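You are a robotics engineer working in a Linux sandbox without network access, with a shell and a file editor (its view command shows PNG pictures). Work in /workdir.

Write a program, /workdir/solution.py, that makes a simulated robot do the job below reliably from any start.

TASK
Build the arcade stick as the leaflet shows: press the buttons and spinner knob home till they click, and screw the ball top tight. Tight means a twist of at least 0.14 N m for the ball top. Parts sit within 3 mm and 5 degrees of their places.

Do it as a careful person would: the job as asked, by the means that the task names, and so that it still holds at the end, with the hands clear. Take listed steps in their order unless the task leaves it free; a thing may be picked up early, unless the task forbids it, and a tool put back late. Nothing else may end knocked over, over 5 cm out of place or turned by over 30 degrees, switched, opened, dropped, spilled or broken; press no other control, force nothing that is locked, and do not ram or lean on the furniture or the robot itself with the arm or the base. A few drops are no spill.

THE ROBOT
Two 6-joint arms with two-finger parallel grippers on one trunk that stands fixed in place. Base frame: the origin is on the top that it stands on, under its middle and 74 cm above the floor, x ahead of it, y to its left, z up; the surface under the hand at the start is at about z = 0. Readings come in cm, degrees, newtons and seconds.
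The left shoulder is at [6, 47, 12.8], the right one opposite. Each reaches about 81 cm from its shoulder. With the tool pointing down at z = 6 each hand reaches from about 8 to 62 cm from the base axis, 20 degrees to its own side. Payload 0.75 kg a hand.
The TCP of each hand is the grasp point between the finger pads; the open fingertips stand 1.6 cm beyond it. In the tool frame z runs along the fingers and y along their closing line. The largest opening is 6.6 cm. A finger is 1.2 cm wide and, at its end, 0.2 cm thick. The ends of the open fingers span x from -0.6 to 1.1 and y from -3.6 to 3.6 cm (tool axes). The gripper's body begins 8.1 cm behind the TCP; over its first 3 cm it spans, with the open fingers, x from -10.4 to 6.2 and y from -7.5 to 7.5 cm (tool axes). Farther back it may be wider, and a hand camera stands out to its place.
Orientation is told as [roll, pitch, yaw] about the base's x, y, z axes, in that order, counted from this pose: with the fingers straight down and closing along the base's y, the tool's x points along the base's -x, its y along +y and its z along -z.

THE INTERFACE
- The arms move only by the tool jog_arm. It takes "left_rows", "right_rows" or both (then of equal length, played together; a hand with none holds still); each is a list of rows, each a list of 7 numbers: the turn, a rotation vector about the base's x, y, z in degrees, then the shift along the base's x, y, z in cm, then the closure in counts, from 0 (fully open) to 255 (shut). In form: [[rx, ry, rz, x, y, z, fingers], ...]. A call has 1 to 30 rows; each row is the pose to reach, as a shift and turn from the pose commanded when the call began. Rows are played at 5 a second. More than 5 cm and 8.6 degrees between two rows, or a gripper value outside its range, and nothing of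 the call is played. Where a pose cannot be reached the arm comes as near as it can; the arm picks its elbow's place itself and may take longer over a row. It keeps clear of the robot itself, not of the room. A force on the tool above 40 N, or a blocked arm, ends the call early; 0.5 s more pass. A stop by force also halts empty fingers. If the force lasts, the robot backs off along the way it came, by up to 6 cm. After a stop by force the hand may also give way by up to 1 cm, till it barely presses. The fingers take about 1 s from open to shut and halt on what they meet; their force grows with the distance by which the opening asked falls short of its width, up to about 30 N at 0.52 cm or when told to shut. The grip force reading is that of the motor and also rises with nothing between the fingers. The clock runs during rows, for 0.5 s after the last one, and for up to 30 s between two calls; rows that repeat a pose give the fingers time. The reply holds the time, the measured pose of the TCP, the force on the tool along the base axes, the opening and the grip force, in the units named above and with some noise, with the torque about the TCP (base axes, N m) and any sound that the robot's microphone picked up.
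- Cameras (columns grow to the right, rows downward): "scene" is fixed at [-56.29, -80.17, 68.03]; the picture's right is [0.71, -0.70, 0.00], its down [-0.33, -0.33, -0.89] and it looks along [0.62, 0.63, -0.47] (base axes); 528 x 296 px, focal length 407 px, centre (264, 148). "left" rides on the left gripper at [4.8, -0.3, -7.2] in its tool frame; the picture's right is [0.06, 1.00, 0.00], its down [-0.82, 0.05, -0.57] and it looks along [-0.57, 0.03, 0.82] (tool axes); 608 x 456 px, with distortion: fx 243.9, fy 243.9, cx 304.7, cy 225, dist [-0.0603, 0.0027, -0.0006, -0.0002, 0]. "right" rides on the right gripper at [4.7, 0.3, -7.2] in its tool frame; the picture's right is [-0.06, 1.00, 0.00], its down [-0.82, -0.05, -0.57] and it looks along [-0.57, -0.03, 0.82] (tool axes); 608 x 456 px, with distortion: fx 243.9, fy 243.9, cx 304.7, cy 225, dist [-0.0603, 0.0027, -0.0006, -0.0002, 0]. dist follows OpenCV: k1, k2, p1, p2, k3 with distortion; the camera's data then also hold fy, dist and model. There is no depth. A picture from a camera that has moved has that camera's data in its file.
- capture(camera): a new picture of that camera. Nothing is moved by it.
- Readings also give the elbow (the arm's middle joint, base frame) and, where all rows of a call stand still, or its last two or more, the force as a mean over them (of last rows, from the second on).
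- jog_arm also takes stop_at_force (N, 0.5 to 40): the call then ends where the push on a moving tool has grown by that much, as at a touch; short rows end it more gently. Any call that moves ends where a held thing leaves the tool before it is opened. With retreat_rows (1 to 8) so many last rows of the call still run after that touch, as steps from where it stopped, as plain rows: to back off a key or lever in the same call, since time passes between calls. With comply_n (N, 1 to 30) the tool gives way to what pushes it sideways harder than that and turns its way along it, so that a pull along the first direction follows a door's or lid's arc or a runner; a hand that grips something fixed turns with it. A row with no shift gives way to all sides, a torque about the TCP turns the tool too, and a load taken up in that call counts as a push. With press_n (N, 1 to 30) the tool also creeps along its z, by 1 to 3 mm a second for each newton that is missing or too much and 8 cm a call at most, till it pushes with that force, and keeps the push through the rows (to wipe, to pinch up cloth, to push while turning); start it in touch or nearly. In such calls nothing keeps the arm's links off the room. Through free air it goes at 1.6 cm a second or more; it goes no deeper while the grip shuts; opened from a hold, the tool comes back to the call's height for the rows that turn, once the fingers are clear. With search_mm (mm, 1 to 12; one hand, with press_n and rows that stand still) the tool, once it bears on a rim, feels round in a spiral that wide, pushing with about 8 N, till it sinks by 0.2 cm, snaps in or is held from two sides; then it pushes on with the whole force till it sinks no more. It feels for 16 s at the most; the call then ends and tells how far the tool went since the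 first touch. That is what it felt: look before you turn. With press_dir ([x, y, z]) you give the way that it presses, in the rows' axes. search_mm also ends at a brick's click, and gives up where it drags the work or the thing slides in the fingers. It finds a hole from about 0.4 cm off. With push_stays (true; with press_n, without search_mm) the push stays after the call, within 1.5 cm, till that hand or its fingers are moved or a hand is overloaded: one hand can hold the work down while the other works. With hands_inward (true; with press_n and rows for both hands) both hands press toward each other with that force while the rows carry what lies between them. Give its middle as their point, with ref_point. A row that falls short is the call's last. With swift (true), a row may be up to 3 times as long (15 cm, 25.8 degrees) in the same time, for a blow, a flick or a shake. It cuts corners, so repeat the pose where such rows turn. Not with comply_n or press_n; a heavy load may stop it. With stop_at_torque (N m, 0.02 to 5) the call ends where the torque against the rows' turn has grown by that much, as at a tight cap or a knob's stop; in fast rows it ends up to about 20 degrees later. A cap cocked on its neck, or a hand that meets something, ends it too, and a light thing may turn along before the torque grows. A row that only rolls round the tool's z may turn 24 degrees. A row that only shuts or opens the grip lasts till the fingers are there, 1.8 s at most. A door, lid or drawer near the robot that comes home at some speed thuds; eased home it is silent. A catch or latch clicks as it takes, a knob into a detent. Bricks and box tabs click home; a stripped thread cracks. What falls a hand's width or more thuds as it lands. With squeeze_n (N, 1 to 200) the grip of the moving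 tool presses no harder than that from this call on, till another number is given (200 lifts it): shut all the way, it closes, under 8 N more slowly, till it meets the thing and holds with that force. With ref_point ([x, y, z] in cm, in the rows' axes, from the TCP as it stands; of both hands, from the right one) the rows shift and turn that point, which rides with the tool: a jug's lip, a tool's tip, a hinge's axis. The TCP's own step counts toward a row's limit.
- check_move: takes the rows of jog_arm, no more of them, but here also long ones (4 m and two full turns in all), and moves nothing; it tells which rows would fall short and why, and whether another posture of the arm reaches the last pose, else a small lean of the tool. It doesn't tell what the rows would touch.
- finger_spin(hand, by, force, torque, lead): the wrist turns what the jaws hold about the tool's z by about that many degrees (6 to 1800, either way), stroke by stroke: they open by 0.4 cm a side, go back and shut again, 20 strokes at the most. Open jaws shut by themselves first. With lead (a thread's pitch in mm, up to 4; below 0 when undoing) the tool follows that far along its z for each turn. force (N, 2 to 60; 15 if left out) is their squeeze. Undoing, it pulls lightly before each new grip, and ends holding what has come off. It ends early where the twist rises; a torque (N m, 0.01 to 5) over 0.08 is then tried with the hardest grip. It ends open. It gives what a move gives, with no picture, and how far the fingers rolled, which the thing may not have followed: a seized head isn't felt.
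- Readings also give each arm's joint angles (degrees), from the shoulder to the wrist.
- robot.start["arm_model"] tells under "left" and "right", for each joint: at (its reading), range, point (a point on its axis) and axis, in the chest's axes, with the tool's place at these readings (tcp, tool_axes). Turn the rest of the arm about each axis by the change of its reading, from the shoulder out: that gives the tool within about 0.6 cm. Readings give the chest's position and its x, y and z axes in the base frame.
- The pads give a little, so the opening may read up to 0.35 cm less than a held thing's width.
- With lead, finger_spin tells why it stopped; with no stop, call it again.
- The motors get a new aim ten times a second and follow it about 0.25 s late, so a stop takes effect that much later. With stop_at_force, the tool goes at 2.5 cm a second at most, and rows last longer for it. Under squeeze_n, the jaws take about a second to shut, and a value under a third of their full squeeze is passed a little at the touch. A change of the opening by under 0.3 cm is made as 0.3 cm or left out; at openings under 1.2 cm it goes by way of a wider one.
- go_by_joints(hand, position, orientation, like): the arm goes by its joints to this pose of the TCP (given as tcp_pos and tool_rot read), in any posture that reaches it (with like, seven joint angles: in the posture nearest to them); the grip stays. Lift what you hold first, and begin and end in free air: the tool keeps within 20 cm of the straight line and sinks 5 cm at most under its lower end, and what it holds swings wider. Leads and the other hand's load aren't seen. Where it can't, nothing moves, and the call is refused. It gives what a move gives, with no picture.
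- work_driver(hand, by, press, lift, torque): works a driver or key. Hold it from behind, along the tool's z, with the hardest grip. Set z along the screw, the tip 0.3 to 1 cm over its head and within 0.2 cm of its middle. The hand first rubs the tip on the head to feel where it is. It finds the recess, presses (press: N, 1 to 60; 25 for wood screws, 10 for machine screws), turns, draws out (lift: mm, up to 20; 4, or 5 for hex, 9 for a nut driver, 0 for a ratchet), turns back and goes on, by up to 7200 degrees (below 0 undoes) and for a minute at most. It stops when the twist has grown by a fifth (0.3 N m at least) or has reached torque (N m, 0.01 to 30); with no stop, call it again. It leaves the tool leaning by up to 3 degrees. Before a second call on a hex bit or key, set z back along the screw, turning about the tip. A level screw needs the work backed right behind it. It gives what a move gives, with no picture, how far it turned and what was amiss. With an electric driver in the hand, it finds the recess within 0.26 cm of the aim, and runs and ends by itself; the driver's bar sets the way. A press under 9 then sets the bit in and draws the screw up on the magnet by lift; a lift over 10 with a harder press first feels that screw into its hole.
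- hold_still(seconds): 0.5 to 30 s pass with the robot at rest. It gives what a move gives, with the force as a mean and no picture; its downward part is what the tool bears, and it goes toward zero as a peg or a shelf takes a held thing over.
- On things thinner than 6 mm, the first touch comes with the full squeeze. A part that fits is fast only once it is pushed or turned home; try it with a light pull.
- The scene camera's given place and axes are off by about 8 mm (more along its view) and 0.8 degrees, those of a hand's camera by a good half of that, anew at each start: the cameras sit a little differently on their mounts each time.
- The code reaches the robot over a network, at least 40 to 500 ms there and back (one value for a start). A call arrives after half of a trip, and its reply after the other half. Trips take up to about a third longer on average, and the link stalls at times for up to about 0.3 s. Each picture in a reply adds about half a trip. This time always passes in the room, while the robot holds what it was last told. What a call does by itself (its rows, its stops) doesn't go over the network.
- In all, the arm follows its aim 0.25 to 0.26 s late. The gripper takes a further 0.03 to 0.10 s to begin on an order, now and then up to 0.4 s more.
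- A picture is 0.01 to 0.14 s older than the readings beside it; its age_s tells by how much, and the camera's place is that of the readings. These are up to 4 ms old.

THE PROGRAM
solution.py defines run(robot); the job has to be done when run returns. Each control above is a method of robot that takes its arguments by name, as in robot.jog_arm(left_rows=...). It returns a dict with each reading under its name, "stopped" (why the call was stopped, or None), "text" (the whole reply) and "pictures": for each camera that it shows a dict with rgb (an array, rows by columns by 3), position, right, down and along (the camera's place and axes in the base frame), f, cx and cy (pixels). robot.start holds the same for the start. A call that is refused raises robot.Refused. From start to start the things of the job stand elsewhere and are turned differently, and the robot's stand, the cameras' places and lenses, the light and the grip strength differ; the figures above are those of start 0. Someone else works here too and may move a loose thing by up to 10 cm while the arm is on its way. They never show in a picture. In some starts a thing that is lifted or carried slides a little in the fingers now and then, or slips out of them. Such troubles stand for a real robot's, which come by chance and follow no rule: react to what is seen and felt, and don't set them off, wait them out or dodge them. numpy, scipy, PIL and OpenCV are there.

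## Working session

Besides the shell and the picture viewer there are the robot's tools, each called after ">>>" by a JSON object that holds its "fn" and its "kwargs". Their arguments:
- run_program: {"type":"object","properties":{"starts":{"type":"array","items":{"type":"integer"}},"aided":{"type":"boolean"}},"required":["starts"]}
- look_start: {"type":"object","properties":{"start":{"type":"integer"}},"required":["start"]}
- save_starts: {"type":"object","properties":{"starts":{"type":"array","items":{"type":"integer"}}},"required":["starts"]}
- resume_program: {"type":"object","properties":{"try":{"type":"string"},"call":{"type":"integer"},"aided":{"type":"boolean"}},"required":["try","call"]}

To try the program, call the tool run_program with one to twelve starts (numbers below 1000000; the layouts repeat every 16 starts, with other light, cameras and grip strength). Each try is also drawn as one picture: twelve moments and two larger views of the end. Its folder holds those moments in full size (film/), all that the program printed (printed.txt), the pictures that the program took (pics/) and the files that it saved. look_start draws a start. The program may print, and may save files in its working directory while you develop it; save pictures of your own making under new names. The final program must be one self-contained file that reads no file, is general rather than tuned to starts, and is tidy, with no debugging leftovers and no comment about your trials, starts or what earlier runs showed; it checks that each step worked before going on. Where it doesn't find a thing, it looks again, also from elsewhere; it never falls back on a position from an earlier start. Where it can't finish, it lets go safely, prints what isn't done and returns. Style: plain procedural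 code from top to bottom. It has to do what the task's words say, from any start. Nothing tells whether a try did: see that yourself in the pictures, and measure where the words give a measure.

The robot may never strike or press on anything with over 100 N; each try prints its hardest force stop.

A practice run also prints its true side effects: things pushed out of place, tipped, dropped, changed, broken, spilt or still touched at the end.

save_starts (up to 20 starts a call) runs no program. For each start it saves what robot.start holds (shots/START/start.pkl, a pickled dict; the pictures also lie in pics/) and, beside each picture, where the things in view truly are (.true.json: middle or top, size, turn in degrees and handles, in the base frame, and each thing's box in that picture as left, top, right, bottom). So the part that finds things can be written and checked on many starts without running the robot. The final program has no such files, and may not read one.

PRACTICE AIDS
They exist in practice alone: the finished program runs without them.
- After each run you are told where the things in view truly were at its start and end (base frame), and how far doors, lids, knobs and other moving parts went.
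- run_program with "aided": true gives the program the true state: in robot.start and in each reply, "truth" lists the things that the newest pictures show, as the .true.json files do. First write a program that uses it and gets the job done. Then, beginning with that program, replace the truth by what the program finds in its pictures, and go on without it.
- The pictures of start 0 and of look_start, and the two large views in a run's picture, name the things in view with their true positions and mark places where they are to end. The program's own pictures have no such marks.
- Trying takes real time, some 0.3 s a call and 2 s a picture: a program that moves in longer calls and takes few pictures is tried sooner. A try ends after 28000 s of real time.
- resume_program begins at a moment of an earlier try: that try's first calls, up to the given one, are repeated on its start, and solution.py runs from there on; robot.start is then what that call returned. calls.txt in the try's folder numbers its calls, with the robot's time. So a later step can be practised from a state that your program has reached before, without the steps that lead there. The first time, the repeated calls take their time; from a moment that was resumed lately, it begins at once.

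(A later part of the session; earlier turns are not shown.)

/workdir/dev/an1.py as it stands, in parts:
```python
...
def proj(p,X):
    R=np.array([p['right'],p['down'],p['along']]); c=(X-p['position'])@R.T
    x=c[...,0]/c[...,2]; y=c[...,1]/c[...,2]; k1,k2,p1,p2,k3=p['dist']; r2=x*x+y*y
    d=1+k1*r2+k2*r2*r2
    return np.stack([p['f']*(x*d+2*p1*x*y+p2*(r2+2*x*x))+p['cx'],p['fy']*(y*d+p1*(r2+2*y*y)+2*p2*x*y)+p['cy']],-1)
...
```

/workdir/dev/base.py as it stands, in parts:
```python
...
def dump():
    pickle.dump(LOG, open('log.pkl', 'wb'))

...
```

>>> {"fn": "run_program", "kwargs": {"starts": [0,2,6,13], "aided": true}}

```text
start 0: the program ran to its end; ended at 184 s after 136 calls; force stops 0; side effects: none; picture: runs/004_start0/film.png
truly, at the start (base frame, cm): arcade stick case middle [29.8, 2.0, 4.6], turned -90.0 degrees; shaft sleeve middle [27.0, 23.0, 1.3], turned 143.0 degrees; dust washer middle [36.9, 33.2, 2.1], turned -113.0 degrees; large arcade button middle [35.9, -19.2, 1.2], turned -164.0 degrees; large arcade button middle [12.8, -3.4, 1.2], turned 25.0 degrees; large arcade button middle [52.4, -26.3, 1.2], turned 15.0 degrees; large arcade button middle [25.9, -18.9, 1.2], turned 171.0 degrees; large arcade button middle [4.1, -30.6, 1.2], turned -28.0 degrees; large arcade button middle [43.6, 7.7, 1.2], turned 101.0 degrees; large arcade button middle [23.1, -32.0, 1.2], turned 27.0 degrees; large arcade button middle [38.1, -33.2, 1.2], turned 86.0 degrees; small arcade button middle [10.9, 29.5, 1.2], turned -159.0 degrees; small arcade button middle [26.7, 35.3, 1.2], turned -54.0 degrees; small arcade button middle [47.1, 31.3, 1.2], turned -7.0 degrees; small arcade button middle [12.0, 11.3, 1.2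], turned -17.0 degrees; spinner knob middle [51.2, 43.3, 0.9], turned 29.0 degrees
truly, at the end (base frame, cm): arcade stick case middle [29.8, 2.0, 4.6], turned -90.0 degrees; dust washer middle [36.9, 33.2, 2.1], turned -113.0 degrees; large arcade button middle [35.9, -19.2, 1.2], turned -164.0 degrees; large arcade button middle [12.8, -3.4, 1.2], turned 25.0 degrees; large arcade button middle [52.4, -26.3, 1.2], turned 15.0 degrees; large arcade button middle [25.9, -18.9, 1.2], turned 171.0 degrees; large arcade button middle [4.1, -30.6, 1.2], turned -28.0 degrees; large arcade button middle [43.6, 7.7, 1.2], turned 101.0 degrees; large arcade button middle [23.1, -32.0, 1.2], turned 27.0 degrees; large arcade button middle [38.1, -33.2, 1.2], turned 86.0 degrees; small arcade button middle [10.9, 29.5, 1.2], turned -159.0 degrees; small arcade button middle [26.7, 35.3, 1.2], turned -54.0 degrees; small arcade button middle [47.1, 31.3, 1.2], turned -7.0 degrees; small arcade button middle [12.0, 11.3, 1.2], turned -17.0 degrees; spinner knob middle [51.2, 43.3, 0.9], turned 29.0 degrees; ball top middle [26.3, 28.3, 1.6], turned 87.0 degrees
7.6] F [1.4, 3.7, 0.1] M [-0.1, 0.06, 0.02] open 6.61 0.0 stop None []
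[22.5 -7.5 13.2] t 115.3 [22.45, -7.15, 13.42] [1.9, -7.4, 25.1] F [0.1, 0.9, 1.7] M [-0.09, -0.01, -0.06] open 6.61 0.0 stop None []
[ 24.8 -15.9  21.6] t 118.9 [24.8, -15.81, 21.62] [0.0, 0.0, -25.6] F [-0.1, -0.4, -0.9] M [0.05, -0.04, 0.02] open 6.61 0.1 stop None []
[23.8 -5.7 18. ] t 121.7 [23.93, -5.72, 18.09] [9.4, -5.4, -19.6] F [-1.5, -3.6, -1.5] M [0.03, 0.04, -0.02] open 6.61 0.1 stop None []
[ 32.4 -17.   13.2] t 125.0 [32.3, -17.08, 12.88] [-0.1, 0.6, 19.6] F [1.9, 2.2, 0.4] M [-0.08, 0.09, -0.01] open 6.61 0.1 stop None []
[22.7 -6.6 16.4] t 128.0 [22.63, -6.62, 16.41] [8.7, -2.6, -7.8] F [-1.5, -2.5, -0.8] M [-0.08, 0.01, 0.01] open 6.61 0.0 stop None []
[29.6  0.7 12.4] t 134.0 [29.69, 0.9, 11.25] [1.5, 0.5, 138.6] F [3.7, 7.1, 0.2] M [-0.06, 0.03, 0.02] open 6.61 0.1 stop None []
[30.2  3.2 14.1] t 136.7 [30.12, 3.24, 14.2] [-11.8, -13.3, 148.0] F [2.7, 4.8, 0.3] M [0.0, -0.01, -0.01] open 6.61 0.0 stop None []
[24.7 -1.4 19.2] t 140.7 [24.6, -1.15, 18.99] [0.0, 0.5, 81.5] F [2.0, 6.5, 2.4] M [-0.07, 0.05, 0.0] open 6.61 0.0 stop None []
[ 29.5 -11.   17.2] t 143.5 [29.6, -11.16, 17.36] [10.7, 4.2, 71.8] F [1.2, 2.1, 0.1] M [-0.03, -0.02, -0.01] open 6.61 0.0 stop None []
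[ 21.7 -17.3  14.7] t 148.2 [21.53, -17.25, 14.73] [-0.3, -0.3, -27.7] F [2.0, 3.3, 0.7] M [-0.08, 0.03, -0.01] open 6.61 0.1 stop None []
[ 25.9 -17.1  20.3] t 151.0 [25.92, -17.15, 20.25] [-10.6, -12.8, -19.2] F [-1.2, -2.8, -1.0] M [0.08, 0.0, 0.06] open 6.61 0.0 stop None []
[ 31.2 -14.9  22.5] t 155.8 [31.42, -14.74, 22.27] [0.4, 0.3, 74.8] F [3.0, 3.2, 2.1] M [-0.05, 0.1, -0.01] open 6.61 0.0 stop None []
[ 23.6 -11.2  18.4] t 158.6 [23.49, -11.18, 18.45] [0.3, -0.9, 71.3] F [2.0, 4.9, 2.0] M [-0.11, 0.01, 0.0] open 6.61 0.1 stop None []
[23.2 -3.5 16.9] t 162.9 [22.89, -3.48, 16.85] [-0.9, 0.0, -15.1] F [-1.7, -3.9, -2.2] M [-0.08, 0.0, -0.05] open 6.61 0.0 stop None []
[ 32.5 -17.3  22.8] t 167.5 [32.89, -17.29, 22.21] [7.9, 13.9, 77.9] F [3.6, 4.7, 2.2] M [-0.1, 0.06, 0.0] open 6.61 0.0 stop None []
[23.  -4.9 17.7] t 170.7 [22.89, -4.98, 17.26] [0.1, 0.5, 99.7] F [-2.7, -3.8, -1.0] M [0.11, -0.01, 0.01] open 6.61 0.0 stop None []
[23.7 -7.7 19.1] t 174.2 [23.75, -7.76, 19.15] [-1.7, -11.8, 149.7] F [2.2, 4.0, 1.4] M [-0.06, 0.07, 0.04] open 6.61 0.0 stop None []
[23.6 -3.7 17. ] t 180.5 [23.48, -3.43, 16.37] [-0.9, 0.4, -3.7] F [1.9, 5.2, 0.6] M [-0.07, 0.04, 0.0] open 6.61 0.1 stop None []

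start 2: the program ran to its end; ended at 172 s after 136 calls; force stops 0; side effects: none; picture: runs/004_start2/film.png
truly, at the start (base frame, cm): arcade stick case middle [32.4, -4.7, 4.6], turned -92.0 degrees; shaft sleeve middle [29.0, 29.5, 1.3], turned 131.0 degrees; dust washer middle [37.8, 27.0, 2.1], turned -90.0 degrees; large arcade button middle [29.0, -27.9, 1.2], turned -169.0 degrees; large arcade button middle [43.6, -31.8, 1.2], turned 168.0 degrees; large arcade button middle [16.7, -15.2, 1.2], turned -69.0 degrees; large arcade button middle [15.4, -1.3, 1.2], turned -21.0 degrees; large arcade button middle [6.4, -23.2, 1.2], turned 112.0 degrees; large arcade button middle [10.0, -30.6, 1.2], turned -168.0 degrees; large arcade button middle [17.6, -37.5, 1.2], turned -95.0 degrees; large arcade button middle [23.6, -46.1, 1.2], turned -35.0 degrees; small arcade button middle [23.2, 21.6, 1.2], turned -122.0 degrees; small arcade button middle [8.7, 3.4, 1.2], turned -98.0 degrees; small arcade button middle [48.4, 37.8, 1.2], turned 111.0 degrees; small arcade button middle [14.7, 36.1, 1.2], turned 69.0 degrees; spinner knob middle [44.5, 29.6, 0.9], turned -42.0 degrees
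truly, at the end (base frame, cm): arcade stick case middle [32.4, -4.7, 4.6], turned -92.0 degrees; shaft sleeve middle [29.0, 29.5, 1.3], turned 131.0 degrees; dust washer middle [37.8, 27.0, 2.1], turned -90.0 degrees; large arcade button middle [29.0, -27.9, 1.2], turned -169.0 degrees; large arcade button middle [43.6, -31.8, 1.2], turned 168.0 degrees; large arcade button middle [16.7, -15.2, 1.2], turned -69.0 degrees; large arcade button middle [15.4, -1.3, 1.2], turned -21.0 degrees; large arcade button middle [6.4, -23.2, 1.2], turned 112.0 degrees; large arcade button middle [10.0, -30.6, 1.2], turned -168.0 degrees; large arcade button middle [17.6, -37.5, 1.2], turned -95.0 degrees; large arcade button middle [23.6, -46.1, 1.2], turned -35.0 degrees; small arcade button middle [23.2, 21.6, 1.2], turned -122.0 degrees; small arcade button middle [8.7, 3.4, 1.2], turned -98.0 degrees; small arcade button middle [48.4, 37.8, 1.2], turned 111.0 degrees; small arcade button middle [14.7, 36.1, 1.2], turned 69.0 degrees; spinner knob middle [44.5, 29.6, 0.9], turned -42.0 degrees
[1.5, 2.5, -0.3] M [-0.09, 0.02, 0.0] open 6.6 0.1 stop None []
[ 28.5 -23.8  20.3] t 103.2 [28.52, -23.82, 20.36] [-11.3, -13.2, -29.5] F [-1.2, -1.3, -0.6] M [0.08, -0.04, 0.0] open 6.6 0.0 stop None []
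[27.2 -7.3 22.5] t 109.2 [27.32, -6.92, 21.69] [1.0, 0.1, 120.4] F [1.9, 3.6, 1.0] M [-0.02, 0.09, -0.01] open 6.6 0.0 stop None []
[ 33.8 -21.6  22.5] t 112.7 [33.82, -21.63, 22.67] [7.8, -9.9, 64.9] F [1.8, 2.3, 0.5] M [-0.05, 0.02, 0.0] open 6.6 0.1 stop None []
[ 26.2 -17.9  18.4] t 115.4 [26.14, -18.1, 18.5] [-0.1, -0.3, 62.6] F [0.0, -0.4, 1.2] M [-0.06, 0.04, 0.0] open 6.6 0.0 stop None []
[26.4 -0.8 15.6] t 118.5 [26.36, -0.6, 15.07] [9.6, 0.8, 30.8] F [1.3, 2.1, 0.5] M [-0.07, 0.0, 0.02] open 6.6 0.0 stop None []
[ 25.8 -10.2  16.9] t 122.1 [25.89, -10.29, 16.81] [-0.5, -0.2, -21.9] F [2.3, 3.4, -0.1] M [-0.12, 0.03, -0.01] open 6.6 0.2 stop None []
[ 35.1 -24.   22.8] t 126.6 [35.35, -24.02, 22.19] [7.9, 13.8, 68.0] F [4.1, 2.3, 1.5] M [-0.01, 0.08, 0.0] open 6.6 0.1 stop None []
[ 25.6 -11.6  17.7] t 129.7 [25.6, -11.47, 17.78] [-0.1, -0.4, 92.8] F [0.7, 1.4, 0.3] M [0.07, 0.03, 0.01] open 6.6 0.0 stop None []
[ 26.3 -14.4  19.1] t 133.2 [26.28, -14.58, 18.95] [-1.3, -11.8, 141.9] F [2.0, 1.2, -0.6] M [0.02, 0.01, 0.03] open 6.6 0.1 stop None []
[ 26.2 -10.4  17. ] t 139.3 [26.2, -10.13, 16.5] [-0.8, 0.1, -10.9] F [0.7, 2.7, 1.3] M [-0.09, 0.01, 0.02] open 6.6 0.0 stop None []
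[30.1 -5.2 17. ] t 142.4 [30.28, -5.21, 16.92] [12.1, -2.7, 24.0] F [-2.6, -3.5, -0.7] M [0.06, 0.0, 0.03] open 6.6 0.2 stop None []
[ 34.8 -10.8  15.6] t 147.4 [34.86, -10.85, 14.73] [1.2, 0.1, 134.9] F [3.2, 3.8, 1.5] M [-0.06, 0.07, -0.02] open 6.6 0.1 stop None []
[ 32.4 -16.8  21.2] t 151.5 [32.27, -16.79, 21.37] [-6.9, -5.4, 56.3] F [1.6, 2.4, 0.6] M [-0.07, 0.05, -0.03] open 6.6 0.1 stop None []
[ 29.  -14.5  24.7] t 155.8 [28.85, -14.17, 25.08] [0.2, -0.1, -28.2] F [0.0, 0.7, 1.2] M [-0.08, 0.05, 0.01] open 6.6 0.0 stop None []
[ 24.7 -19.   24.9] t 158.3 [24.7, -19.03, 24.84] [5.6, 11.1, -24.8] F [1.4, 1.4, 0.5] M [0.06, -0.03, 0.01] open 6.6 0.1 stop None []
[ 32.9 -11.6  17.4] t 162.6 [32.95, -11.67, 17.44] [0.2, 0.0, 55.8] F [-1.2, -3.2, -0.3] M [-0.01, 0.06, -0.01] open 6.6 0.0 stop None []
[ 27.1 -13.2  18.9] t 165.4 [27.04, -13.16, 19.0] [-8.6, -7.0, 43.7] F [1.0, 3.4, 0.3] M [0.04, 0.01, 0.01] open 6.6 0.0 stop None []
[ 24.9 -13.1  13.8] t 168.9 [24.75, -13.38, 13.64] [-0.7, 0.0, -5.7] F [-1.6, -1.6, -0.3] M [-0.06, 0.01, -0.01] open 6.6 0.0 stop None []

start 6: the program ran to its end; ended at 166 s after 136 calls; force stops 0; side effects: none; picture: runs/004_start6/film.png
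truly, at the start (base frame, cm): arcade stick case middle [27.6, -4.0, 4.6], turned -88.0 degrees; dust washer middle [36.9, 30.8, 2.1], turned -100.0 degrees; large arcade button middle [28.4, -37.7, 1.2], turned -125.0 degrees; large arcade button middle [38.8, -24.2, 1.2], turned 7.0 degrees; large arcade button middle [4.6, -27.6, 1.2], turned -72.0 degrees; large arcade button middle [28.9, -44.3, 1.2], turned -28.0 degrees; large arcade button middle [11.2, -23.5, 1.2], turned 30.0 degrees; large arcade button middle [31.4, -27.5, 1.2], turned 89.0 degrees; large arcade button middle [19.6, -25.7, 1.2], turned 58.0 degrees; large arcade button middle [14.4, -34.3, 1.2], turned 67.0 degrees; small arcade button middle [20.4, 44.9, 1.2], turned -1.0 degrees; small arcade button middle [1.3, 32.1, 1.2], turned 61.0 degrees; small arcade button middle [29.4, 21.8, 1.2], turned 3.0 degrees; small arcade button middle [28.1, 30.3, 1.2], turned 136.0 degrees; spinner knob middle [10.5, 23.7, 0.9], turned -109.0 degrees; ball top middle [6.6, 14.8, 1.6], turned 180.0 degrees
truly, at the end (base frame, cm): arcade stick case middle [27.6, -4.0, 4.6], turned -88.0 degrees; shaft sleeve middle [25.8, 15.5, 1.3], turned -120.0 degrees; dust washer middle [36.9, 30.8, 2.1], turned -100.0 degrees; large arcade button middle [28.4, -37.7, 1.2], turned -125.0 degrees; large arcade button middle [38.8, -24.2, 1.2], turned 7.0 degrees; large arcade button middle [4.6, -27.6, 1.2], turned -72.0 degrees; large arcade button middle [28.9, -44.3, 1.2], turned -28.0 degrees; large arcade button middle [11.2, -23.5, 1.2], turned 30.0 degrees; large arcade button middle [31.4, -27.5, 1.2], turned 89.0 degrees; large arcade button middle [19.6, -25.7, 1.2], turned 58.0 degrees; large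 arcade button middle [14.4, -34.3, 1.2], turned 67.0 degrees; small arcade button middle [20.4, 44.9, 1.2], turned -1.0 degrees; small arcade button middle [1.3, 32.1, 1.2], turned 61.0 degrees; small arcade button middle [29.4, 21.8, 1.2], turned 3.0 degrees; small arcade button middle [28.1, 30.3, 1.2], turned 136.0 degrees; spinner knob middle [10.5, 23.7, 0.9], turned -109.0 degrees
0.1, 0.1, -14.8] F [-1.7, -4.5, -1.3] M [0.09, -0.07, -0.03] open 6.6 0.0 stop None []
[27.4 -5.3 12.4] t 101.8 [27.51, -5.29, 11.95] [8.2, 8.8, 137.9] F [2.2, 4.9, 0.1] M [-0.05, 0.06, -0.01] open 6.6 0.0 stop None []
[28.  -2.8 14.1] t 104.2 [27.99, -2.71, 14.3] [-0.3, -0.2, 147.3] F [2.4, 5.1, 0.2] M [-0.1, 0.05, 0.02] open 6.6 0.0 stop None []
[22.5 -7.4 19.2] t 107.9 [22.21, -7.46, 19.31] [-0.3, -1.9, 80.8] F [1.7, 3.8, 1.8] M [-0.09, 0.0, -0.03] open 6.6 0.1 stop None []
[ 32.1 -10.3  22.9] t 110.4 [32.19, -10.37, 22.91] [0.1, 0.0, 65.2] F [-3.4, -4.0, -2.1] M [0.09, -0.08, 0.0] open 6.6 0.1 stop None []
[ 27.3 -17.   17.2] t 113.0 [27.37, -17.04, 17.29] [10.7, 4.4, 69.9] F [2.0, 3.9, 0.3] M [-0.1, 0.02, -0.02] open 6.6 0.0 stop None []
[ 19.5 -23.3  14.7] t 117.5 [19.4, -23.33, 14.78] [-0.2, -0.4, -29.3] F [1.9, 1.7, 0.7] M [-0.08, -0.01, 0.0] open 6.6 0.0 stop None []
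[ 23.7 -23.1  20.3] t 120.0 [23.72, -23.1, 20.24] [-10.9, -13.0, -21.8] F [-2.4, -2.2, -0.7] M [0.1, 0.0, -0.01] open 6.6 0.1 stop None []
[22.4 -6.6 22.5] t 125.7 [22.43, -6.28, 21.87] [0.7, 0.4, 126.5] F [2.8, 5.0, 1.6] M [-0.04, 0.06, 0.02] open 6.6 0.1 stop None []
[ 29.  -20.9  22.5] t 129.0 [28.96, -20.9, 22.43] [8.0, -9.7, 71.4] F [1.7, 2.7, 1.3] M [-0.08, 0.08, 0.03] open 6.6 0.0 stop None []
[ 21.4 -17.2  18.4] t 131.5 [21.35, -17.26, 18.32] [0.2, 0.2, 70.5] F [0.2, 1.1, 1.1] M [-0.05, 0.0, 0.04] open 6.6 0.0 stop None []
[21.6 -0.1 15.6] t 134.4 [21.64, -0.05, 15.59] [9.8, 0.3, 36.1] F [-1.3, -3.8, -1.8] M [0.07, -0.07, 0.02] open 6.6 0.0 stop None []
[21.  -9.5 16.9] t 137.7 [21.06, -9.57, 16.95] [-0.3, -0.1, -15.4] F [2.2, 3.7, 0.6] M [-0.06, 0.05, 0.02] open 6.6 0.1 stop None []
[ 30.3 -23.3  22.8] t 142.0 [30.46, -23.3, 23.07] [7.9, 12.8, 74.2] F [0.9, 1.1, 1.3] M [-0.03, 0.08, 0.01] open 6.6 0.1 stop None []
[ 20.8 -10.9  17.7] t 144.9 [20.78, -10.99, 17.32] [0.2, 0.4, 99.2] F [-0.7, -2.3, -0.5] M [0.1, -0.04, -0.02] open 6.6 0.1 stop None []
[ 21.5 -13.7  19.1] t 148.2 [21.49, -13.78, 19.1] [-1.3, -11.7, 149.1] F [2.6, 2.9, 1.0] M [-0.04, 0.05, 0.01] open 6.6 0.1 stop None []
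[21.4 -9.7 17. ] t 154.2 [21.28, -9.42, 17.08] [-0.2, 0.0, -4.0] F [-0.4, 2.0, 2.6] M [-0.13, -0.01, 0.0] open 6.6 0.1 stop None []
[25.3 -4.5 17. ] t 157.1 [25.41, -4.46, 16.86] [12.0, -2.9, 29.8] F [0.3, -0.2, 0.2] M [-0.08, 0.04, 0.0] open 6.6 0.1 stop None []
[ 30.  -10.1  15.6] t 161.8 [30.17, -10.23, 15.04] [0.8, 0.2, 140.2] F [3.1, 3.6, -0.1] M [-0.06, 0.08, 0.01] open 6.6 0.0 stop None []

start 13: the program ran to its end; ended at 177 s after 136 calls; force stops 0; side effects: none; picture: runs/004_start13/film.png
truly, at the start (base frame, cm): arcade stick case middle [26.1, -6.0, 4.6], turned -4.0 degrees; shaft sleeve middle [21.9, 26.0, 1.3], turned -50.0 degrees; dust washer middle [41.9, 32.1, 2.1], turned -106.0 degrees; large arcade button middle [41.4, -46.8, 1.2], turned 9.0 degrees; large arcade button middle [23.1, -31.7, 1.2], turned -156.0 degrees; large arcade button middle [50.8, -39.3, 1.2], turned -156.0 degrees; large arcade button middle [28.7, -21.8, 1.2], turned 94.0 degrees; large arcade button middle [39.9, -22.6, 1.2], turned 90.0 degrees; large arcade button middle [32.0, -46.6, 1.2], turned 91.0 degrees; large arcade button middle [49.9, -20.8, 1.2], turned 129.0 degrees; large arcade button middle [30.3, -28.8, 1.2], turned -52.0 degrees; small arcade button middle [23.4, 38.7, 1.2], turned -88.0 degrees; small arcade button middle [34.8, 13.0, 1.2], turned 176.0 degrees; small arcade button middle [41.7, 17.2, 1.2], turned -56.0 degrees; small arcade button middle [48.3, 5.2, 1.2], turned 168.0 degrees; spinner knob middle [37.1, 46.0, 0.9], turned -101.0 degrees
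truly, at the end (base frame, cm): arcade stick case middle [26.1, -6.0, 4.6], turned -4.0 degrees; shaft sleeve middle [21.9, 26.0, 1.3], turned -50.0 degrees; large arcade button middle [41.4, -46.8, 1.2], turned 9.0 degrees; large arcade button middle [23.1, -31.7, 1.2], turned -156.0 degrees; large arcade button middle [50.8, -39.3, 1.2], turned -156.0 degrees; large arcade button middle [28.7, -21.8, 1.2], turned 94.0 degrees; large arcade button middle [39.9, -22.6, 1.2], turned 90.0 degrees; large arcade button middle [32.0, -46.6, 1.2], turned 91.0 degrees; large arcade button middle [49.9, -20.8, 1.2], turned 129.0 degrees; large arcade button middle [30.3, -28.8, 1.2], turned -52.0 degrees; small arcade button middle [23.4, 38.7, 1.2], turned -88.0 degrees; small arcade button middle [34.8, 13.0, 1.2], turned 176.0 degrees; small arcade button middle [41.7, 17.2, 1.2], turned -56.0 degrees; small arcade button middle [48.3, 5.2, 1.2], turned 168.0 degrees; spinner knob middle [37.1, 46.0, 0.9], turned -101.0 degrees; ball top middle [10.8, 17.7, 1.6], turned -131.0 degrees
] F [-1.7, -2.8, -1.0] M [0.04, -0.05, 0.02] open 6.6 0.1 stop None []
[25.9 -7.3 12.4] t 109.2 [25.98, -7.31, 11.76] [8.3, 8.6, 138.4] F [1.9, 3.0, -0.8] M [-0.07, 0.08, -0.01] open 6.6 0.0 stop None []
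[26.5 -4.8 14.1] t 111.7 [26.41, -4.82, 13.98] [0.2, -0.4, 147.6] F [0.1, 1.7, -1.6] M [0.11, -0.09, 0.01] open 6.6 0.0 stop None []
[26.1  3.3 16.5] t 117.4 [26.12, 3.51, 15.29] [4.9, -12.4, 8.5] F [2.7, 5.7, 0.7] M [-0.09, -0.04, 0.01] open 6.6 0.0 stop None []
[21.  -9.4 19.2] t 121.5 [20.99, -9.55, 19.3] [0.5, 0.4, 82.2] F [1.1, 3.5, 0.3] M [-0.04, 0.06, -0.04] open 6.6 0.1 stop None []
[ 30.6 -12.3  22.9] t 124.4 [30.58, -12.41, 23.05] [-10.9, -3.6, 65.8] F [-0.7, -2.8, -1.5] M [0.07, -0.09, 0.01] open 6.6 0.1 stop None []
[ 25.8 -19.   17.2] t 127.1 [25.8, -19.07, 17.24] [-0.1, 0.2, 69.9] F [2.2, 2.3, 1.2] M [-0.11, 0.04, 0.02] open 6.6 0.1 stop None []
[ 18.  -25.3  14.7] t 131.9 [18.02, -25.39, 14.82] [-8.8, 14.4, -28.8] F [2.2, 1.8, 0.9] M [-0.13, 0.05, 0.02] open 6.6 0.0 stop None []
[ 22.2 -25.1  20.3] t 134.7 [22.25, -25.06, 20.34] [0.3, -0.1, -22.0] F [-0.2, 0.6, -1.3] M [0.1, -0.02, -0.01] open 6.6 0.2 stop None []
[20.9 -8.6 22.5] t 140.6 [20.82, -8.27, 22.21] [-5.0, -6.2, 127.7] F [0.2, 2.6, 1.7] M [-0.09, 0.06, 0.04] open 6.6 0.0 stop None []
[ 27.5 -22.9  22.5] t 144.3 [27.44, -23.14, 22.43] [-0.1, 0.6, 70.7] F [1.9, 2.4, 2.0] M [-0.08, 0.03, -0.01] open 6.6 0.1 stop None []
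[ 19.9 -19.2  18.4] t 147.0 [19.77, -19.36, 18.53] [0.5, -1.0, 70.9] F [-0.8, -0.6, 0.3] M [-0.09, 0.0, -0.01] open 6.6 0.1 stop None []
[20.1 -2.1 15.6] t 150.1 [20.26, -1.92, 15.44] [-0.1, 0.0, 37.2] F [0.3, -1.1, -1.5] M [0.07, -0.06, 0.0] open 6.6 0.0 stop None []
[ 19.5 -11.5  16.9] t 153.6 [19.6, -11.51, 16.95] [2.9, -0.1, -14.5] F [1.3, 4.4, 0.9] M [-0.09, -0.01, -0.02] open 6.6 0.0 stop None []
[ 28.8 -25.3  22.8] t 157.9 [28.98, -25.31, 23.2] [-0.5, -0.1, 73.5] F [2.4, 1.5, 2.1] M [-0.06, 0.07, -0.01] open 6.6 0.0 stop None []
[ 19.3 -12.9  17.7] t 161.1 [19.34, -12.84, 17.69] [2.9, -3.9, 100.3] F [-0.6, -3.1, -1.5] M [0.11, -0.09, -0.03] open 6.6 0.0 stop None []
[ 20.  -15.7  19.1] t 164.6 [19.99, -15.88, 19.2] [0.2, 0.1, 150.0] F [1.3, 2.9, 0.8] M [-0.04, 0.04, 0.02] open 6.6 0.1 stop None []
[ 19.9 -11.7  17. ] t 170.7 [19.86, -11.49, 16.84] [2.0, -7.6, -3.4] F [1.3, 1.9, 1.2] M [-0.11, -0.01, 0.0] open 6.6 0.0 stop None []
[23.8 -6.5 17. ] t 173.8 [23.77, -6.49, 16.93] [-0.1, 0.3, 30.4] F [-1.7, -2.7, -0.9] M [0.08, 0.02, 0.03] open 6.6 0.0 stop None []
```

```bash
ls /workdir/runs
```

```text
002_start6
003_start0
004_start0
004_start13
004_start2
004_start6
```

```bash
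cd /workdir/dev && cat > util.py <<'E'
import pickle,numpy as np,cv2,glob
def shots(run):
    L=pickle.load(open(f'/workdir/runs/{run}/log.pkl','rb'))
    out=[]
    for t,r,p in L:
        if t.startswith('shot'):
            c=list(p)[0]; out.append((c,r,p[c],t))
    return L[0][1],out
def sheet(ims,cols,name='a',scale=1,gamma=1):
    ims=[cv2.resize(i,None,fx=scale,fy=scale,interpolation=cv2.INTER_CUBIC if scale>1 else cv2.INTER_AREA) if scale!=1 else i for i in ims]
    if gamma!=1: ims=[(255*(i/255)**gamma).astype(np.uint8) for i in ims]
    while len(ims)%cols: ims.append(np.zeros_like(ims[0]))
    cv2.imwrite(f'/workdir/pics/{name}.png',np.vstack([np.hstack(ims[i:i+cols]) for i in range(0,len(ims),cols)])[...,::-1])
E
python3 -c "
from util import *
ims=[]
for run in ('004_start2','004_start6','004_start13'):
    s,S=shots(run)
    for i in (3,24,30): ims.append(S[i][2]['rgb'])
sheet(ims,3,gamma=0.7)
"
```

```text
(no output)
```

View /workdir/pics/a.png

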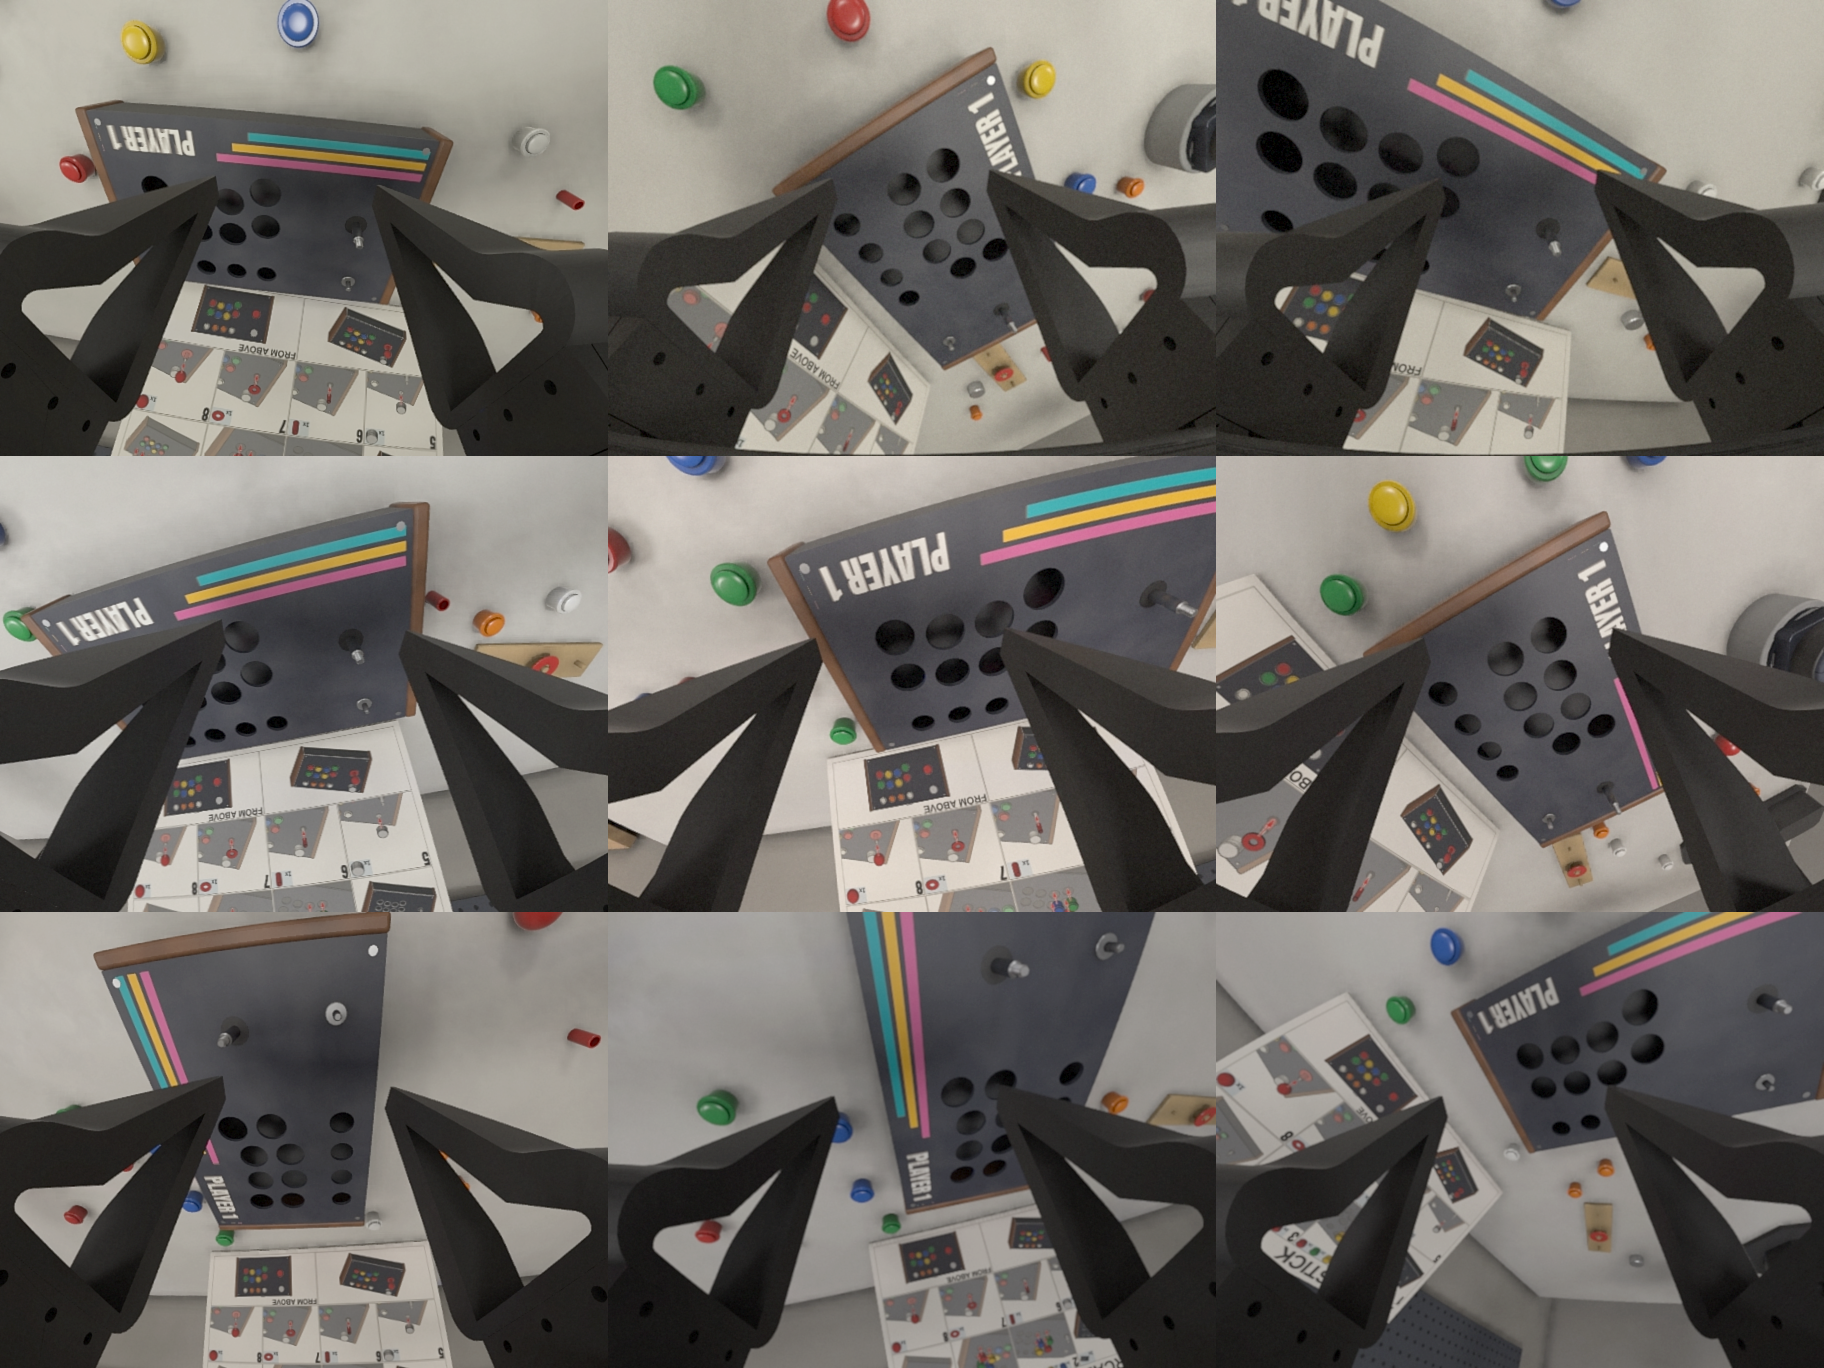

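```bash
cd /workdir/dev && cat > ba.py <<'E'
from util import *
from scipy.spatial.transform import Rotation as Rot
from scipy.optimize import least_squares
import sys
def camof(p):
    R=np.array([p['right'],p['down'],p['along']]).T
    U,_,V=np.linalg.svd(R); T=np.eye(4); T[:3,:3]=U@V; T[:3,3]=p['position']; return T
def proj(p,c):
    z=np.maximum(c[...,2],0.5)
    x=c[...,0]/z; y=c[...,1]/z; k1,k2,p1,p2,k3=p['dist']; r2=np.minimum(x*x+y*y,6)
    d=1+k1*r2+k2*r2*r2
    return np.stack([p['f']*(x*d+2*p1*x*y+p2*(r2+2*x*x))+p['cx'],p['fy']*(y*d+p1*(r2+2*y*y)+2*p2*x*y)+p['cy']],-1)
def ap(T,X): return X@T[:3,:3].T+T[:3,3]
def se3(x):
    T=np.eye(4); T[:3,:3]=Rot.from_rotvec(x[:3]).as_matrix(); T[:3,3]=x[3:]; return T
M=dict(u0=-1.0,u1=2.6,u2=6.4,u3=10.2,t0=0.4,t1=1.8,t2=1.8,t3=1.2,b0=-3.5,b1=-2.1,b2=-2.1,b3=-2.7,s0=-1.0,s1=2.6,s2=6.4,s3=10.2,sv=7.2,R=1.5,r=1.2,
  sl=-14.7,p1=3.5,y1=2.0,c1=0.5,pv=-6.7,yv=-7.7,cv=-8.7,sw=0.35,front=-10,back=10,cin=15.2,cout=16.2,cz=0.1,su=14.4,svv=9.2,sr=0.3,tl=5.6,tr=13.8,tt=-6.6,tb=-8.8,ku=-10.6,kv=6.8,kr=0.8,ju=-10,jv=-1.1,jr=1.1,Lb0=6.9,Lb1=7.8,E0=10.3,E1=11.2)
GREY=np.array([1,1,1.])/3**.5
def unit(v): v=np.array(v,float); return v/np.linalg.norm(v)
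def model(M):
    P=[];N=[];C=[];G=[]
    def line(a,b,n,c,g,k,z=0):
        for t in (np.arange(k)+.5)/k:
            P.append([a[0]+(b[0]-a[0])*t,a[1]+(b[1]-a[1])*t,z]);N.append([*n,0]);C.append(c);G.append(g)
    def circ(u,v,r,c,g,k,z=0):
        for a in np.arange(k)*2*np.pi/k:
            P.append([u+r*np.cos(a),v+r*np.sin(a),z]);N.append([np.cos(a),np.sin(a),0]);C.append(c);G.append(g)
    H=unit([.8,.9,1.3])
    for i in range(4):
        circ(M[f'u{i}'],M[f't{i}'],M['R'],H,'hole',20);circ(M[f'u{i}'],M[f'b{i}'],M['R'],H,'hole',20);circ(M[f's{i}'],M['sv'],M['r'],H,'hole',16)
    for k,c in (('p',[1,0,.4]),('y',[1,.7,-.2]),('c',[-.3,1,.8])):
        c=-unit(c);v=M[k+'v'];w=M['sw'];e=M[k+'1']
        line((-13,v+w),(0,v+w),(0,1),c,k,20);line((-13,v-w),(0,v-w),(0,-1),c,k,20)
        line((e,v-.15),(e,v+.15),(1,0),c,k,3)
        if k!='c': line((M['sl'],v-.15),(M['sl'],v+.15),(-1,0),c,k,3)
    line((-14,M['front']),(14,M['front']),(0,-1),GREY,'front',24);line((-14,M['back']),(14,M['back']),(0,1),GREY,'back',24)
    for s in (-1,1):
        line((s*M['cin'],-9),(s*M['cin'],9),(s,0),unit([1,0,-.8]),'cin%d'%s,20,0)
        line((s*M['cout'],-9),(s*M['cout'],9),(s,0),unit([.3,1,1.3]),'cout%d'%s,20,M['cz'])
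    line((M['tl'],-8.6),(M['tl'],-6.9),(-1,0),-GREY,'text',5);line((M['tr'],-8.6),(M['tr'],-6.9),(1,0),-GREY,'text',5)
    line((10.3,M['tt']),(10.9,M['tt']),(0,1),-GREY,'text',3);line((10.3,M['tb']),(10.9,M['tb']),(0,-1),-GREY,'text',3)
    line((5.8,M['tt']),(6.2,M['tt']),(0,1),-GREY,'text',2);line((7.0,M['tb']),(7.5,M['tb']),(0,-1),-GREY,'text',3)
    return np.array(P),np.array(N),np.array(C),np.array(G)
def fingers(q):
    x,y=q[:,0],q[:,1]
    return (y>160+np.maximum(0,np.abs(x-305)-110)*0.25)&(np.abs(x-305)>55+np.maximum(0,y-215)*0.28)
def measure(p,img,T,P,N,C,G,L):
    c=ap(T,P);q=proj(p,c);t=proj(p,ap(T,P+.05*np.cross([0,0,1],N)))-q;t/=np.linalg.norm(t,axis=1)[:,None]+1e-9
    n=np.stack([-t[:,1],t[:,0]],1);n*=np.sign(np.sum(n*(proj(p,ap(T,P+.05*N))-q),1))[:,None]
    eye=np.linalg.inv(T)[:3,3];face=np.sum((eye-P)*N,1)
    ok=(c[:,2]>3)&(q[:,0]>4)&(q[:,0]<603)&(q[:,1]>4)&(q[:,1]<451)&~fingers(q)
    sil=np.isin(G,['front','back','cout1','cout-1']);ok&=~sil|(face<0)
    ok&=~((G=='hole')&(face<-0.15*eye[2]))
    s=np.arange(-L-1,L+1.01,.5)
    pr=0
    for k in (-1.5,-.5,.5,1.5):
        m=(q[:,None]+s[None,:,None]*n[:,None]+k*t[:,None]).astype(np.float32)
        pr=pr+cv2.remap(img,m[...,0],m[...,1],cv2.INTER_LINEAR,borderMode=cv2.BORDER_REPLICATE)/4
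    f=np.einsum('nsc,nc->ns',pr,C);g=f[:,4:]-f[:,:-4];s=s[2:-2]
    k=np.argmax(g*np.exp(-.5*(s/L/1.2)**2),1);i=np.arange(len(P))
    for _ in range(3):
        k=np.clip(k,1,len(s)-2);k=k+np.argmax(np.stack([g[i,k-1],g[i,k],g[i,k+1]],1),1)-1
    ok&=(k>0)&(k<len(s)-1);k=np.clip(k,1,len(s)-2)
    a,b,d=g[i,k-1],g[i,k],g[i,k+1];off=s[k]+.25*(a-d)/np.minimum(a-2*b+d,-1e-6)
    ok&=b>3
    return ok,q+off[:,None]*n,n,np.minimum(b/12,1)
def solve(p,T,T0,P,Q,n,w,sc):
    def f(x):
        Tn=T@se3(x);e=np.sum((proj(p,ap(Tn,P))-Q)*n,1)*w
        return e
    x=np.zeros(6)
    for it in range(6):
        e=f(x);J=np.stack([(f(x+1e-5*d)-e)/1e-5 for d in np.eye(6)],1);W=1/(1+(e/sc)**2)/sc**2
        x-=np.linalg.solve(J.T@(J*W[:,None])+np.diag([300]*3+[1]*3)*.3,J.T@(W*e))
    return T@se3(x),f(x)
if __name__=='__main__':
    V=[]
    for run in ('004_start0','004_start2','004_start6','004_start13'):
        s,S=shots(run);c=[t for t in s['truth'] if 'case' in t['name']][0]
        Tc=se3([0,0,np.radians(c['yaw']),*c['centre'][:2],5])
        for h,r,p,_ in S:
            T0=np.linalg.inv(camof(p))@Tc
            V.append(dict(run=run,h=h,r=r,p=p,T=T0,T0=T0,Tc=Tc,img=cv2.GaussianBlur(p['rgb'].astype(np.float32),(0,0),.7),start=s))
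    keys=[k for k in M if k not in('su','svv','sr','ku','kv','kr','ju','jv','jr','Lb0','Lb1','E0','E1')]
    for rnd in range(4):
        P,N,C,G=model(M)
        for v in V:
            for L in ((20,14,9,5,3) if rnd==0 else (4,3)):
                ok,Q,n,w=measure(v['p'],v['img'],v['T'],P,N,C,G,L)
                v['T'],e=solve(v['p'],v['T'],v['T0'],P[ok],Q[ok],n[ok],w[ok],L/5)
            v.update(ok=ok,Q=Q,n=n,w=w,e=e,inl=np.mean(abs(e)<.5))
        good=[v for v in V if v['inl']>.7 and v['ok'].sum()>90]
        dP=[(model({**M,k:M[k]+1e-4})[0]-P)/1e-4 for k in keys]
        A=np.zeros((len(keys),)*2);b=np.zeros(len(keys))
        for v in good:
            ok=v['ok'];f=lambda T,P:np.sum((proj(v['p'],ap(T,P[ok]))-v['Q'][ok])*v['n'][ok],1)*v['w'][ok]
            e=f(v['T'],P);J=np.stack([(f(v['T']@se3(1e-5*d),P)-e)/1e-5 for d in np.eye(6)],1);K=np.stack([(f(v['T'],P+1e-5*d)-e)/1e-5 for d in dP],1)
            W=1/np.sqrt(1+(e/.5)**2);J*=W[:,None];K*=W[:,None];e=e*W
            K-=J@np.linalg.lstsq(J,K,rcond=None)[0];A+=K.T@K;b+=K.T@e
        reg=np.ones(len(keys))*10
        for k,val in (('front',-10),('back',10)): i=keys.index(k);reg[i]=1e8;b[i]+=1e8*(M[k]-val)
        d=np.linalg.solve(A+np.diag(reg),b)
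        for k,x in zip(keys,d): M[k]-=x
        print(len(good),len(V),np.median([v['inl'] for v in V]),{k:round(float(M[k]),3) for k in keys})
    for v in V: v.pop('img');v['p']={k:x for k,x in v['p'].items() if k!='rgb'}
    pickle.dump((M,V),open('ba.pkl','wb'))
E
time python3 ba.py
```

```text
80 176 0.6948471853515759 {'u0': -0.836, 'u1': 2.775, 'u2': 6.495, 'u3': 10.22, 't0': 0.238, 't1': 1.644, 't2': 1.642, 't3': 1.043, 'b0': -3.672, 'b1': -2.269, 'b2': -2.267, 'b3': -2.866, 's0': -0.836, 's1': 2.767, 's2': 6.492, 's3': 10.217, 'sv': 7.054, 'R': 1.473, 'r': 1.16, 'sl': -14.569, 'p1': 3.537, 'y1': 2.051, 'c1': 0.602, 'pv': -6.744, 'yv': -7.764, 'cv': -8.768, 'sw': 0.344, 'front': -10.0, 'back': 10.0, 'cin': 15.095, 'cout': 16.177, 'cz': -0.005, 'tl': 5.519, 'tr': 13.523, 'tt': -6.691, 'tb': -8.858}
135 176 0.9556783302639656 {'u0': -0.812, 'u1': 2.797, 'u2': 6.504, 'u3': 10.216, 't0': 0.205, 't1': 1.605, 't2': 1.605, 't3': 1.006, 'b0': -3.702, 'b1': -2.301, 'b2': -2.301, 'b3': -2.9, 's0': -0.811, 's1': 2.796, 's2': 6.504, 's3': 10.216, 'sv': 7.017, 'R': 1.471, 'r': 1.159, 'sl': -14.537, 'p1': 3.531, 'y1': 2.054, 'c1': 0.611, 'pv': -6.759, 'yv': -7.779, 'cv': -8.783, 'sw': 0.344, 'front': -10.0, 'back': 10.0, 'cin': 15.078, 'cout': 16.189, 'cz': -0.04, 'tl': 5.522, 'tr': 13.4, 'tt': -6.715, 'tb': -8.874}
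140 176 0.9683846542150429 {'u0': -0.806, 'u1': 2.801, 'u2': 6.506, 'u3': 10.215, 't0': 0.199, 't1': 1.598, 't2': 1.597, 't3': 0.999, 'b0': -3.707, 'b1': -2.307, 'b2': -2.307, 'b3': -2.906, 's0': -0.805, 's1': 2.802, 's2': 6.507, 's3': 10.216, 'sv': 7.009, 'R': 1.471, 'r': 1.159, 'sl': -14.529, 'p1': 3.529, 'y1': 2.056, 'c1': 0.613, 'pv': -6.762, 'yv': -7.782, 'cv': -8.785, 'sw': 0.343, 'front': -10.0, 'back': 10.0, 'cin': 15.074, 'cout': 16.194, 'cz': -0.051, 'tl': 5.524, 'tr': 13.357, 'tt': -6.718, 'tb': -8.876}
139 176 0.9723955876483181 {'u0': -0.806, 'u1': 2.802, 'u2': 6.506, 'u3': 10.215, 't0': 0.198, 't1': 1.597, 't2': 1.596, 't3': 0.997, 'b0': -3.708, 'b1': -2.308, 'b2': -2.308, 'b3': -2.907, 's0': -0.804, 's1': 2.803, 's2': 6.507, 's3': 10.216, 'sv': 7.007, 'R': 1.471, 'r': 1.159, 'sl': -14.527, 'p1': 3.528, 'y1': 2.055, 'c1': 0.612, 'pv': -6.762, 'yv': -7.782, 'cv': -8.786, 'sw': 0.343, 'front': -10.0, 'back': 10.0, 'cin': 15.074, 'cout': 16.195, 'cz': -0.054, 'tl': 5.525, 'tr': 13.336, 'tt': -6.719, 'tb': -8.876}
real	0m11.879s
user	0m12.838s
sys	0m0.747s
```

```bash
cd /workdir/dev && cat > err.py <<'E'
from ba import *
np.set_printoptions(precision=2,suppress=True,linewidth=170)
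M,V=pickle.load(open('ba.pkl','rb'))
DOWN=np.diag([-1.,1,-1])
def rpy(a): return Rot.from_euler('xyz',a,degrees=True).as_matrix()@DOWN
def fk(m,q,chest):
    T=np.eye(4);T[:3,3]=chest;ax=[];pt=[]
    for j in (0,1,3,4,5,6):
        a=np.array(m['axis'][j]);a/=np.linalg.norm(a);p=np.array(m['point'][j])
        ax.append(T[:3,:3]@a);pt.append(ap(T,p))
        S=np.eye(4);S[:3,:3]=Rot.from_rotvec(a*np.radians(q[j]-m['at'][j])).as_matrix();S[:3,3]=p-S[:3,:3]@p
        T=T@S
    E=np.eye(4);E[:3,:3]=np.array(m['tool_axes']).T;E[:3,3]=m['tcp']
    return T@E,np.array(ax),np.array(pt)
def tool(r,h):
    T=np.eye(4);T[:3,:3]=rpy(r[h+'_tool_rot']);T[:3,3]=r[h+'_tcp_pos'];return T
if __name__=='__main__':
  for run in ('004_start0','004_start2','004_start6','004_start13'):
    for h in ('left','right'):
        vs=[v for v in V if v['run']==run and v['h']==h and v['inl']>.85 and v['ok'].sum()>120]
        D=[]
        for v in vs:
            r=v['r'];Tt=tool(r,h);F,ax,pt=fk(v['start']['arm_model'][h],r[h+'_joint angles'],[0,0,12.8])
            C=camof(v['p']);X=np.linalg.inv(Tt)@C
            Ct=v['Tc']@np.linalg.inv(v['T']);Tr=Ct@np.linalg.inv(X)
            w=Rot.from_matrix(Tr[:3,:3]@Tt[:3,:3].T).as_rotvec(degrees=True)
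            D.append([*(Tr[:3,3]-Tt[:3,3]),*w,*(F[:3,3]-Tt[:3,3]),*X[:3,3]])
            if run=='004_start2' and h=='left': print(np.array(r[h+'_joint angles']),np.array(D[-1][:9]))
        D=np.array(D);print(run,h,len(vs),'\n mean',D.mean(0),'\n sd  ',D.std(0))
E
python3 err.py
```

```text
004_start0 left 19 
 mean [ 0.01  0.42 -0.55  1.12 -0.87 -0.72 -0.01 -0.01  0.01  4.75 -0.3  -7.14] 
 sd   [0.25 0.22 0.08 0.1  0.13 0.15 0.02 0.02 0.02 0.04 0.03 0.02]
004_start0 right 16 
 mean [ 0.51  0.58 -1.51 -0.15 -3.79  2.53  0.01 -0.01 -0.    4.72  0.32 -7.18] 
 sd   [0.25 0.42 0.15 0.37 0.13 0.33 0.02 0.03 0.02 0.05 0.04 0.02]
[ 59.6  15.7   0.   82.1   0.2  81.8 -17.5] [-0.56 -0.48  0.1  -3.99  0.3   4.41 -0.04 -0.03  0.01]
[ 67.4  11.1   0.   80.1 -11.3  90.5  60.1] [-1.36 -0.52 -0.06 -4.51  1.09  3.52 -0.01  0.01 -0.03]
[63.8 23.5  0.  57.8  0.5 99.  -3.3] [-0.66 -0.4   0.13 -4.01  0.67  3.83 -0.   -0.04  0.01]
[ 66.   21.4   0.   71.8  -0.2  86.8 -12.2] [-0.64 -0.54  0.16 -3.96  0.76  4.23 -0.    0.02  0.01]
[ 52.5  16.4   0.   70.6   4.1  93.4 -25.7] [-0.47 -0.36  0.12 -3.8  -0.26  4.27 -0.01  0.03  0.  ]
[ 56.7   2.4   0.   88.7   0.   89.5 -22.1] [-0.64 -0.51  0.01 -4.02  0.02  4.21  0.04  0.02  0.02]
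[ 60.2  29.6   0.   64.6   0.3  68.3 -34.5] [-0.33 -0.33  0.47 -4.47  1.01  4.26 -0.06  0.02  0.01]
[59.6 18.8  0.  84.7  0.  76.9 -3.9] [-0.66 -0.48  0.13 -3.89  0.29  4.63 -0.01  0.01 -0.01]
[ 67.   30.9   0.   62.2   0.3  86.7 -66.2] [-0.4  -0.94  0.24 -4.15  0.71  4.22  0.06 -0.   -0.  ]
[ 65.5  30.8   0.   55.9   5.4  84.6 -88.1] [-0.3  -0.93  0.52 -4.25  1.04  4.25 -0.05 -0.04  0.05]
004_start2 left 10 
 mean [-0.6  -0.55  0.18 -4.11  0.56  4.18 -0.01  0.    0.01  4.74 -0.25 -7.14] 
 sd   [0.29 0.2  0.18 0.23 0.43 0.29 0.03 0.03 0.02 0.03 0.02 0.01]
004_start2 right 19 
 mean [ 0.37 -0.45  0.03 -2.81 -0.18 -1.2  -0.    0.01  0.01  4.81  0.3  -7.19] 
 sd   [0.12 0.12 0.08 0.23 0.37 0.25 0.02 0.02 0.02 0.03 0.05 0.02]
004_start6 left 10 
 mean [ 0.45  0.1  -1.1   2.81 -2.74 -3.83  0.   -0.01 -0.01  4.73 -0.31 -7.14] 
 sd   [0.45 0.19 0.37 0.42 1.42 0.29 0.03 0.02 0.03 0.02 0.02 0.01]
004_start6 right 6 
 mean [ 0.7  -0.48 -1.78 -4.1  -1.62 -1.25  0.01 -0.    0.02  4.72  0.3  -7.18] 
 sd   [0.33 0.22 0.1  0.09 0.14 0.21 0.02 0.01 0.03 0.03 0.04 0.02]
004_start13 left 22 
 mean [-0.21 -0.76 -0.24 -1.25 -1.01 -0.29  0.01 -0.    0.    4.73 -0.27 -7.14] 
 sd   [0.16 0.11 0.07 0.21 0.2  0.15 0.03 0.02 0.03 0.02 0.03 0.01]
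004_start13 right 19 
 mean [ 0.28  0.19 -0.26 -0.06 -2.93 -0.44  0.    0.01  0.01  4.76  0.33 -7.19] 
 sd   [0.17 0.17 0.07 0.54 0.14 0.27 0.02 0.02 0.03 0.06 0.04 0.02]
```

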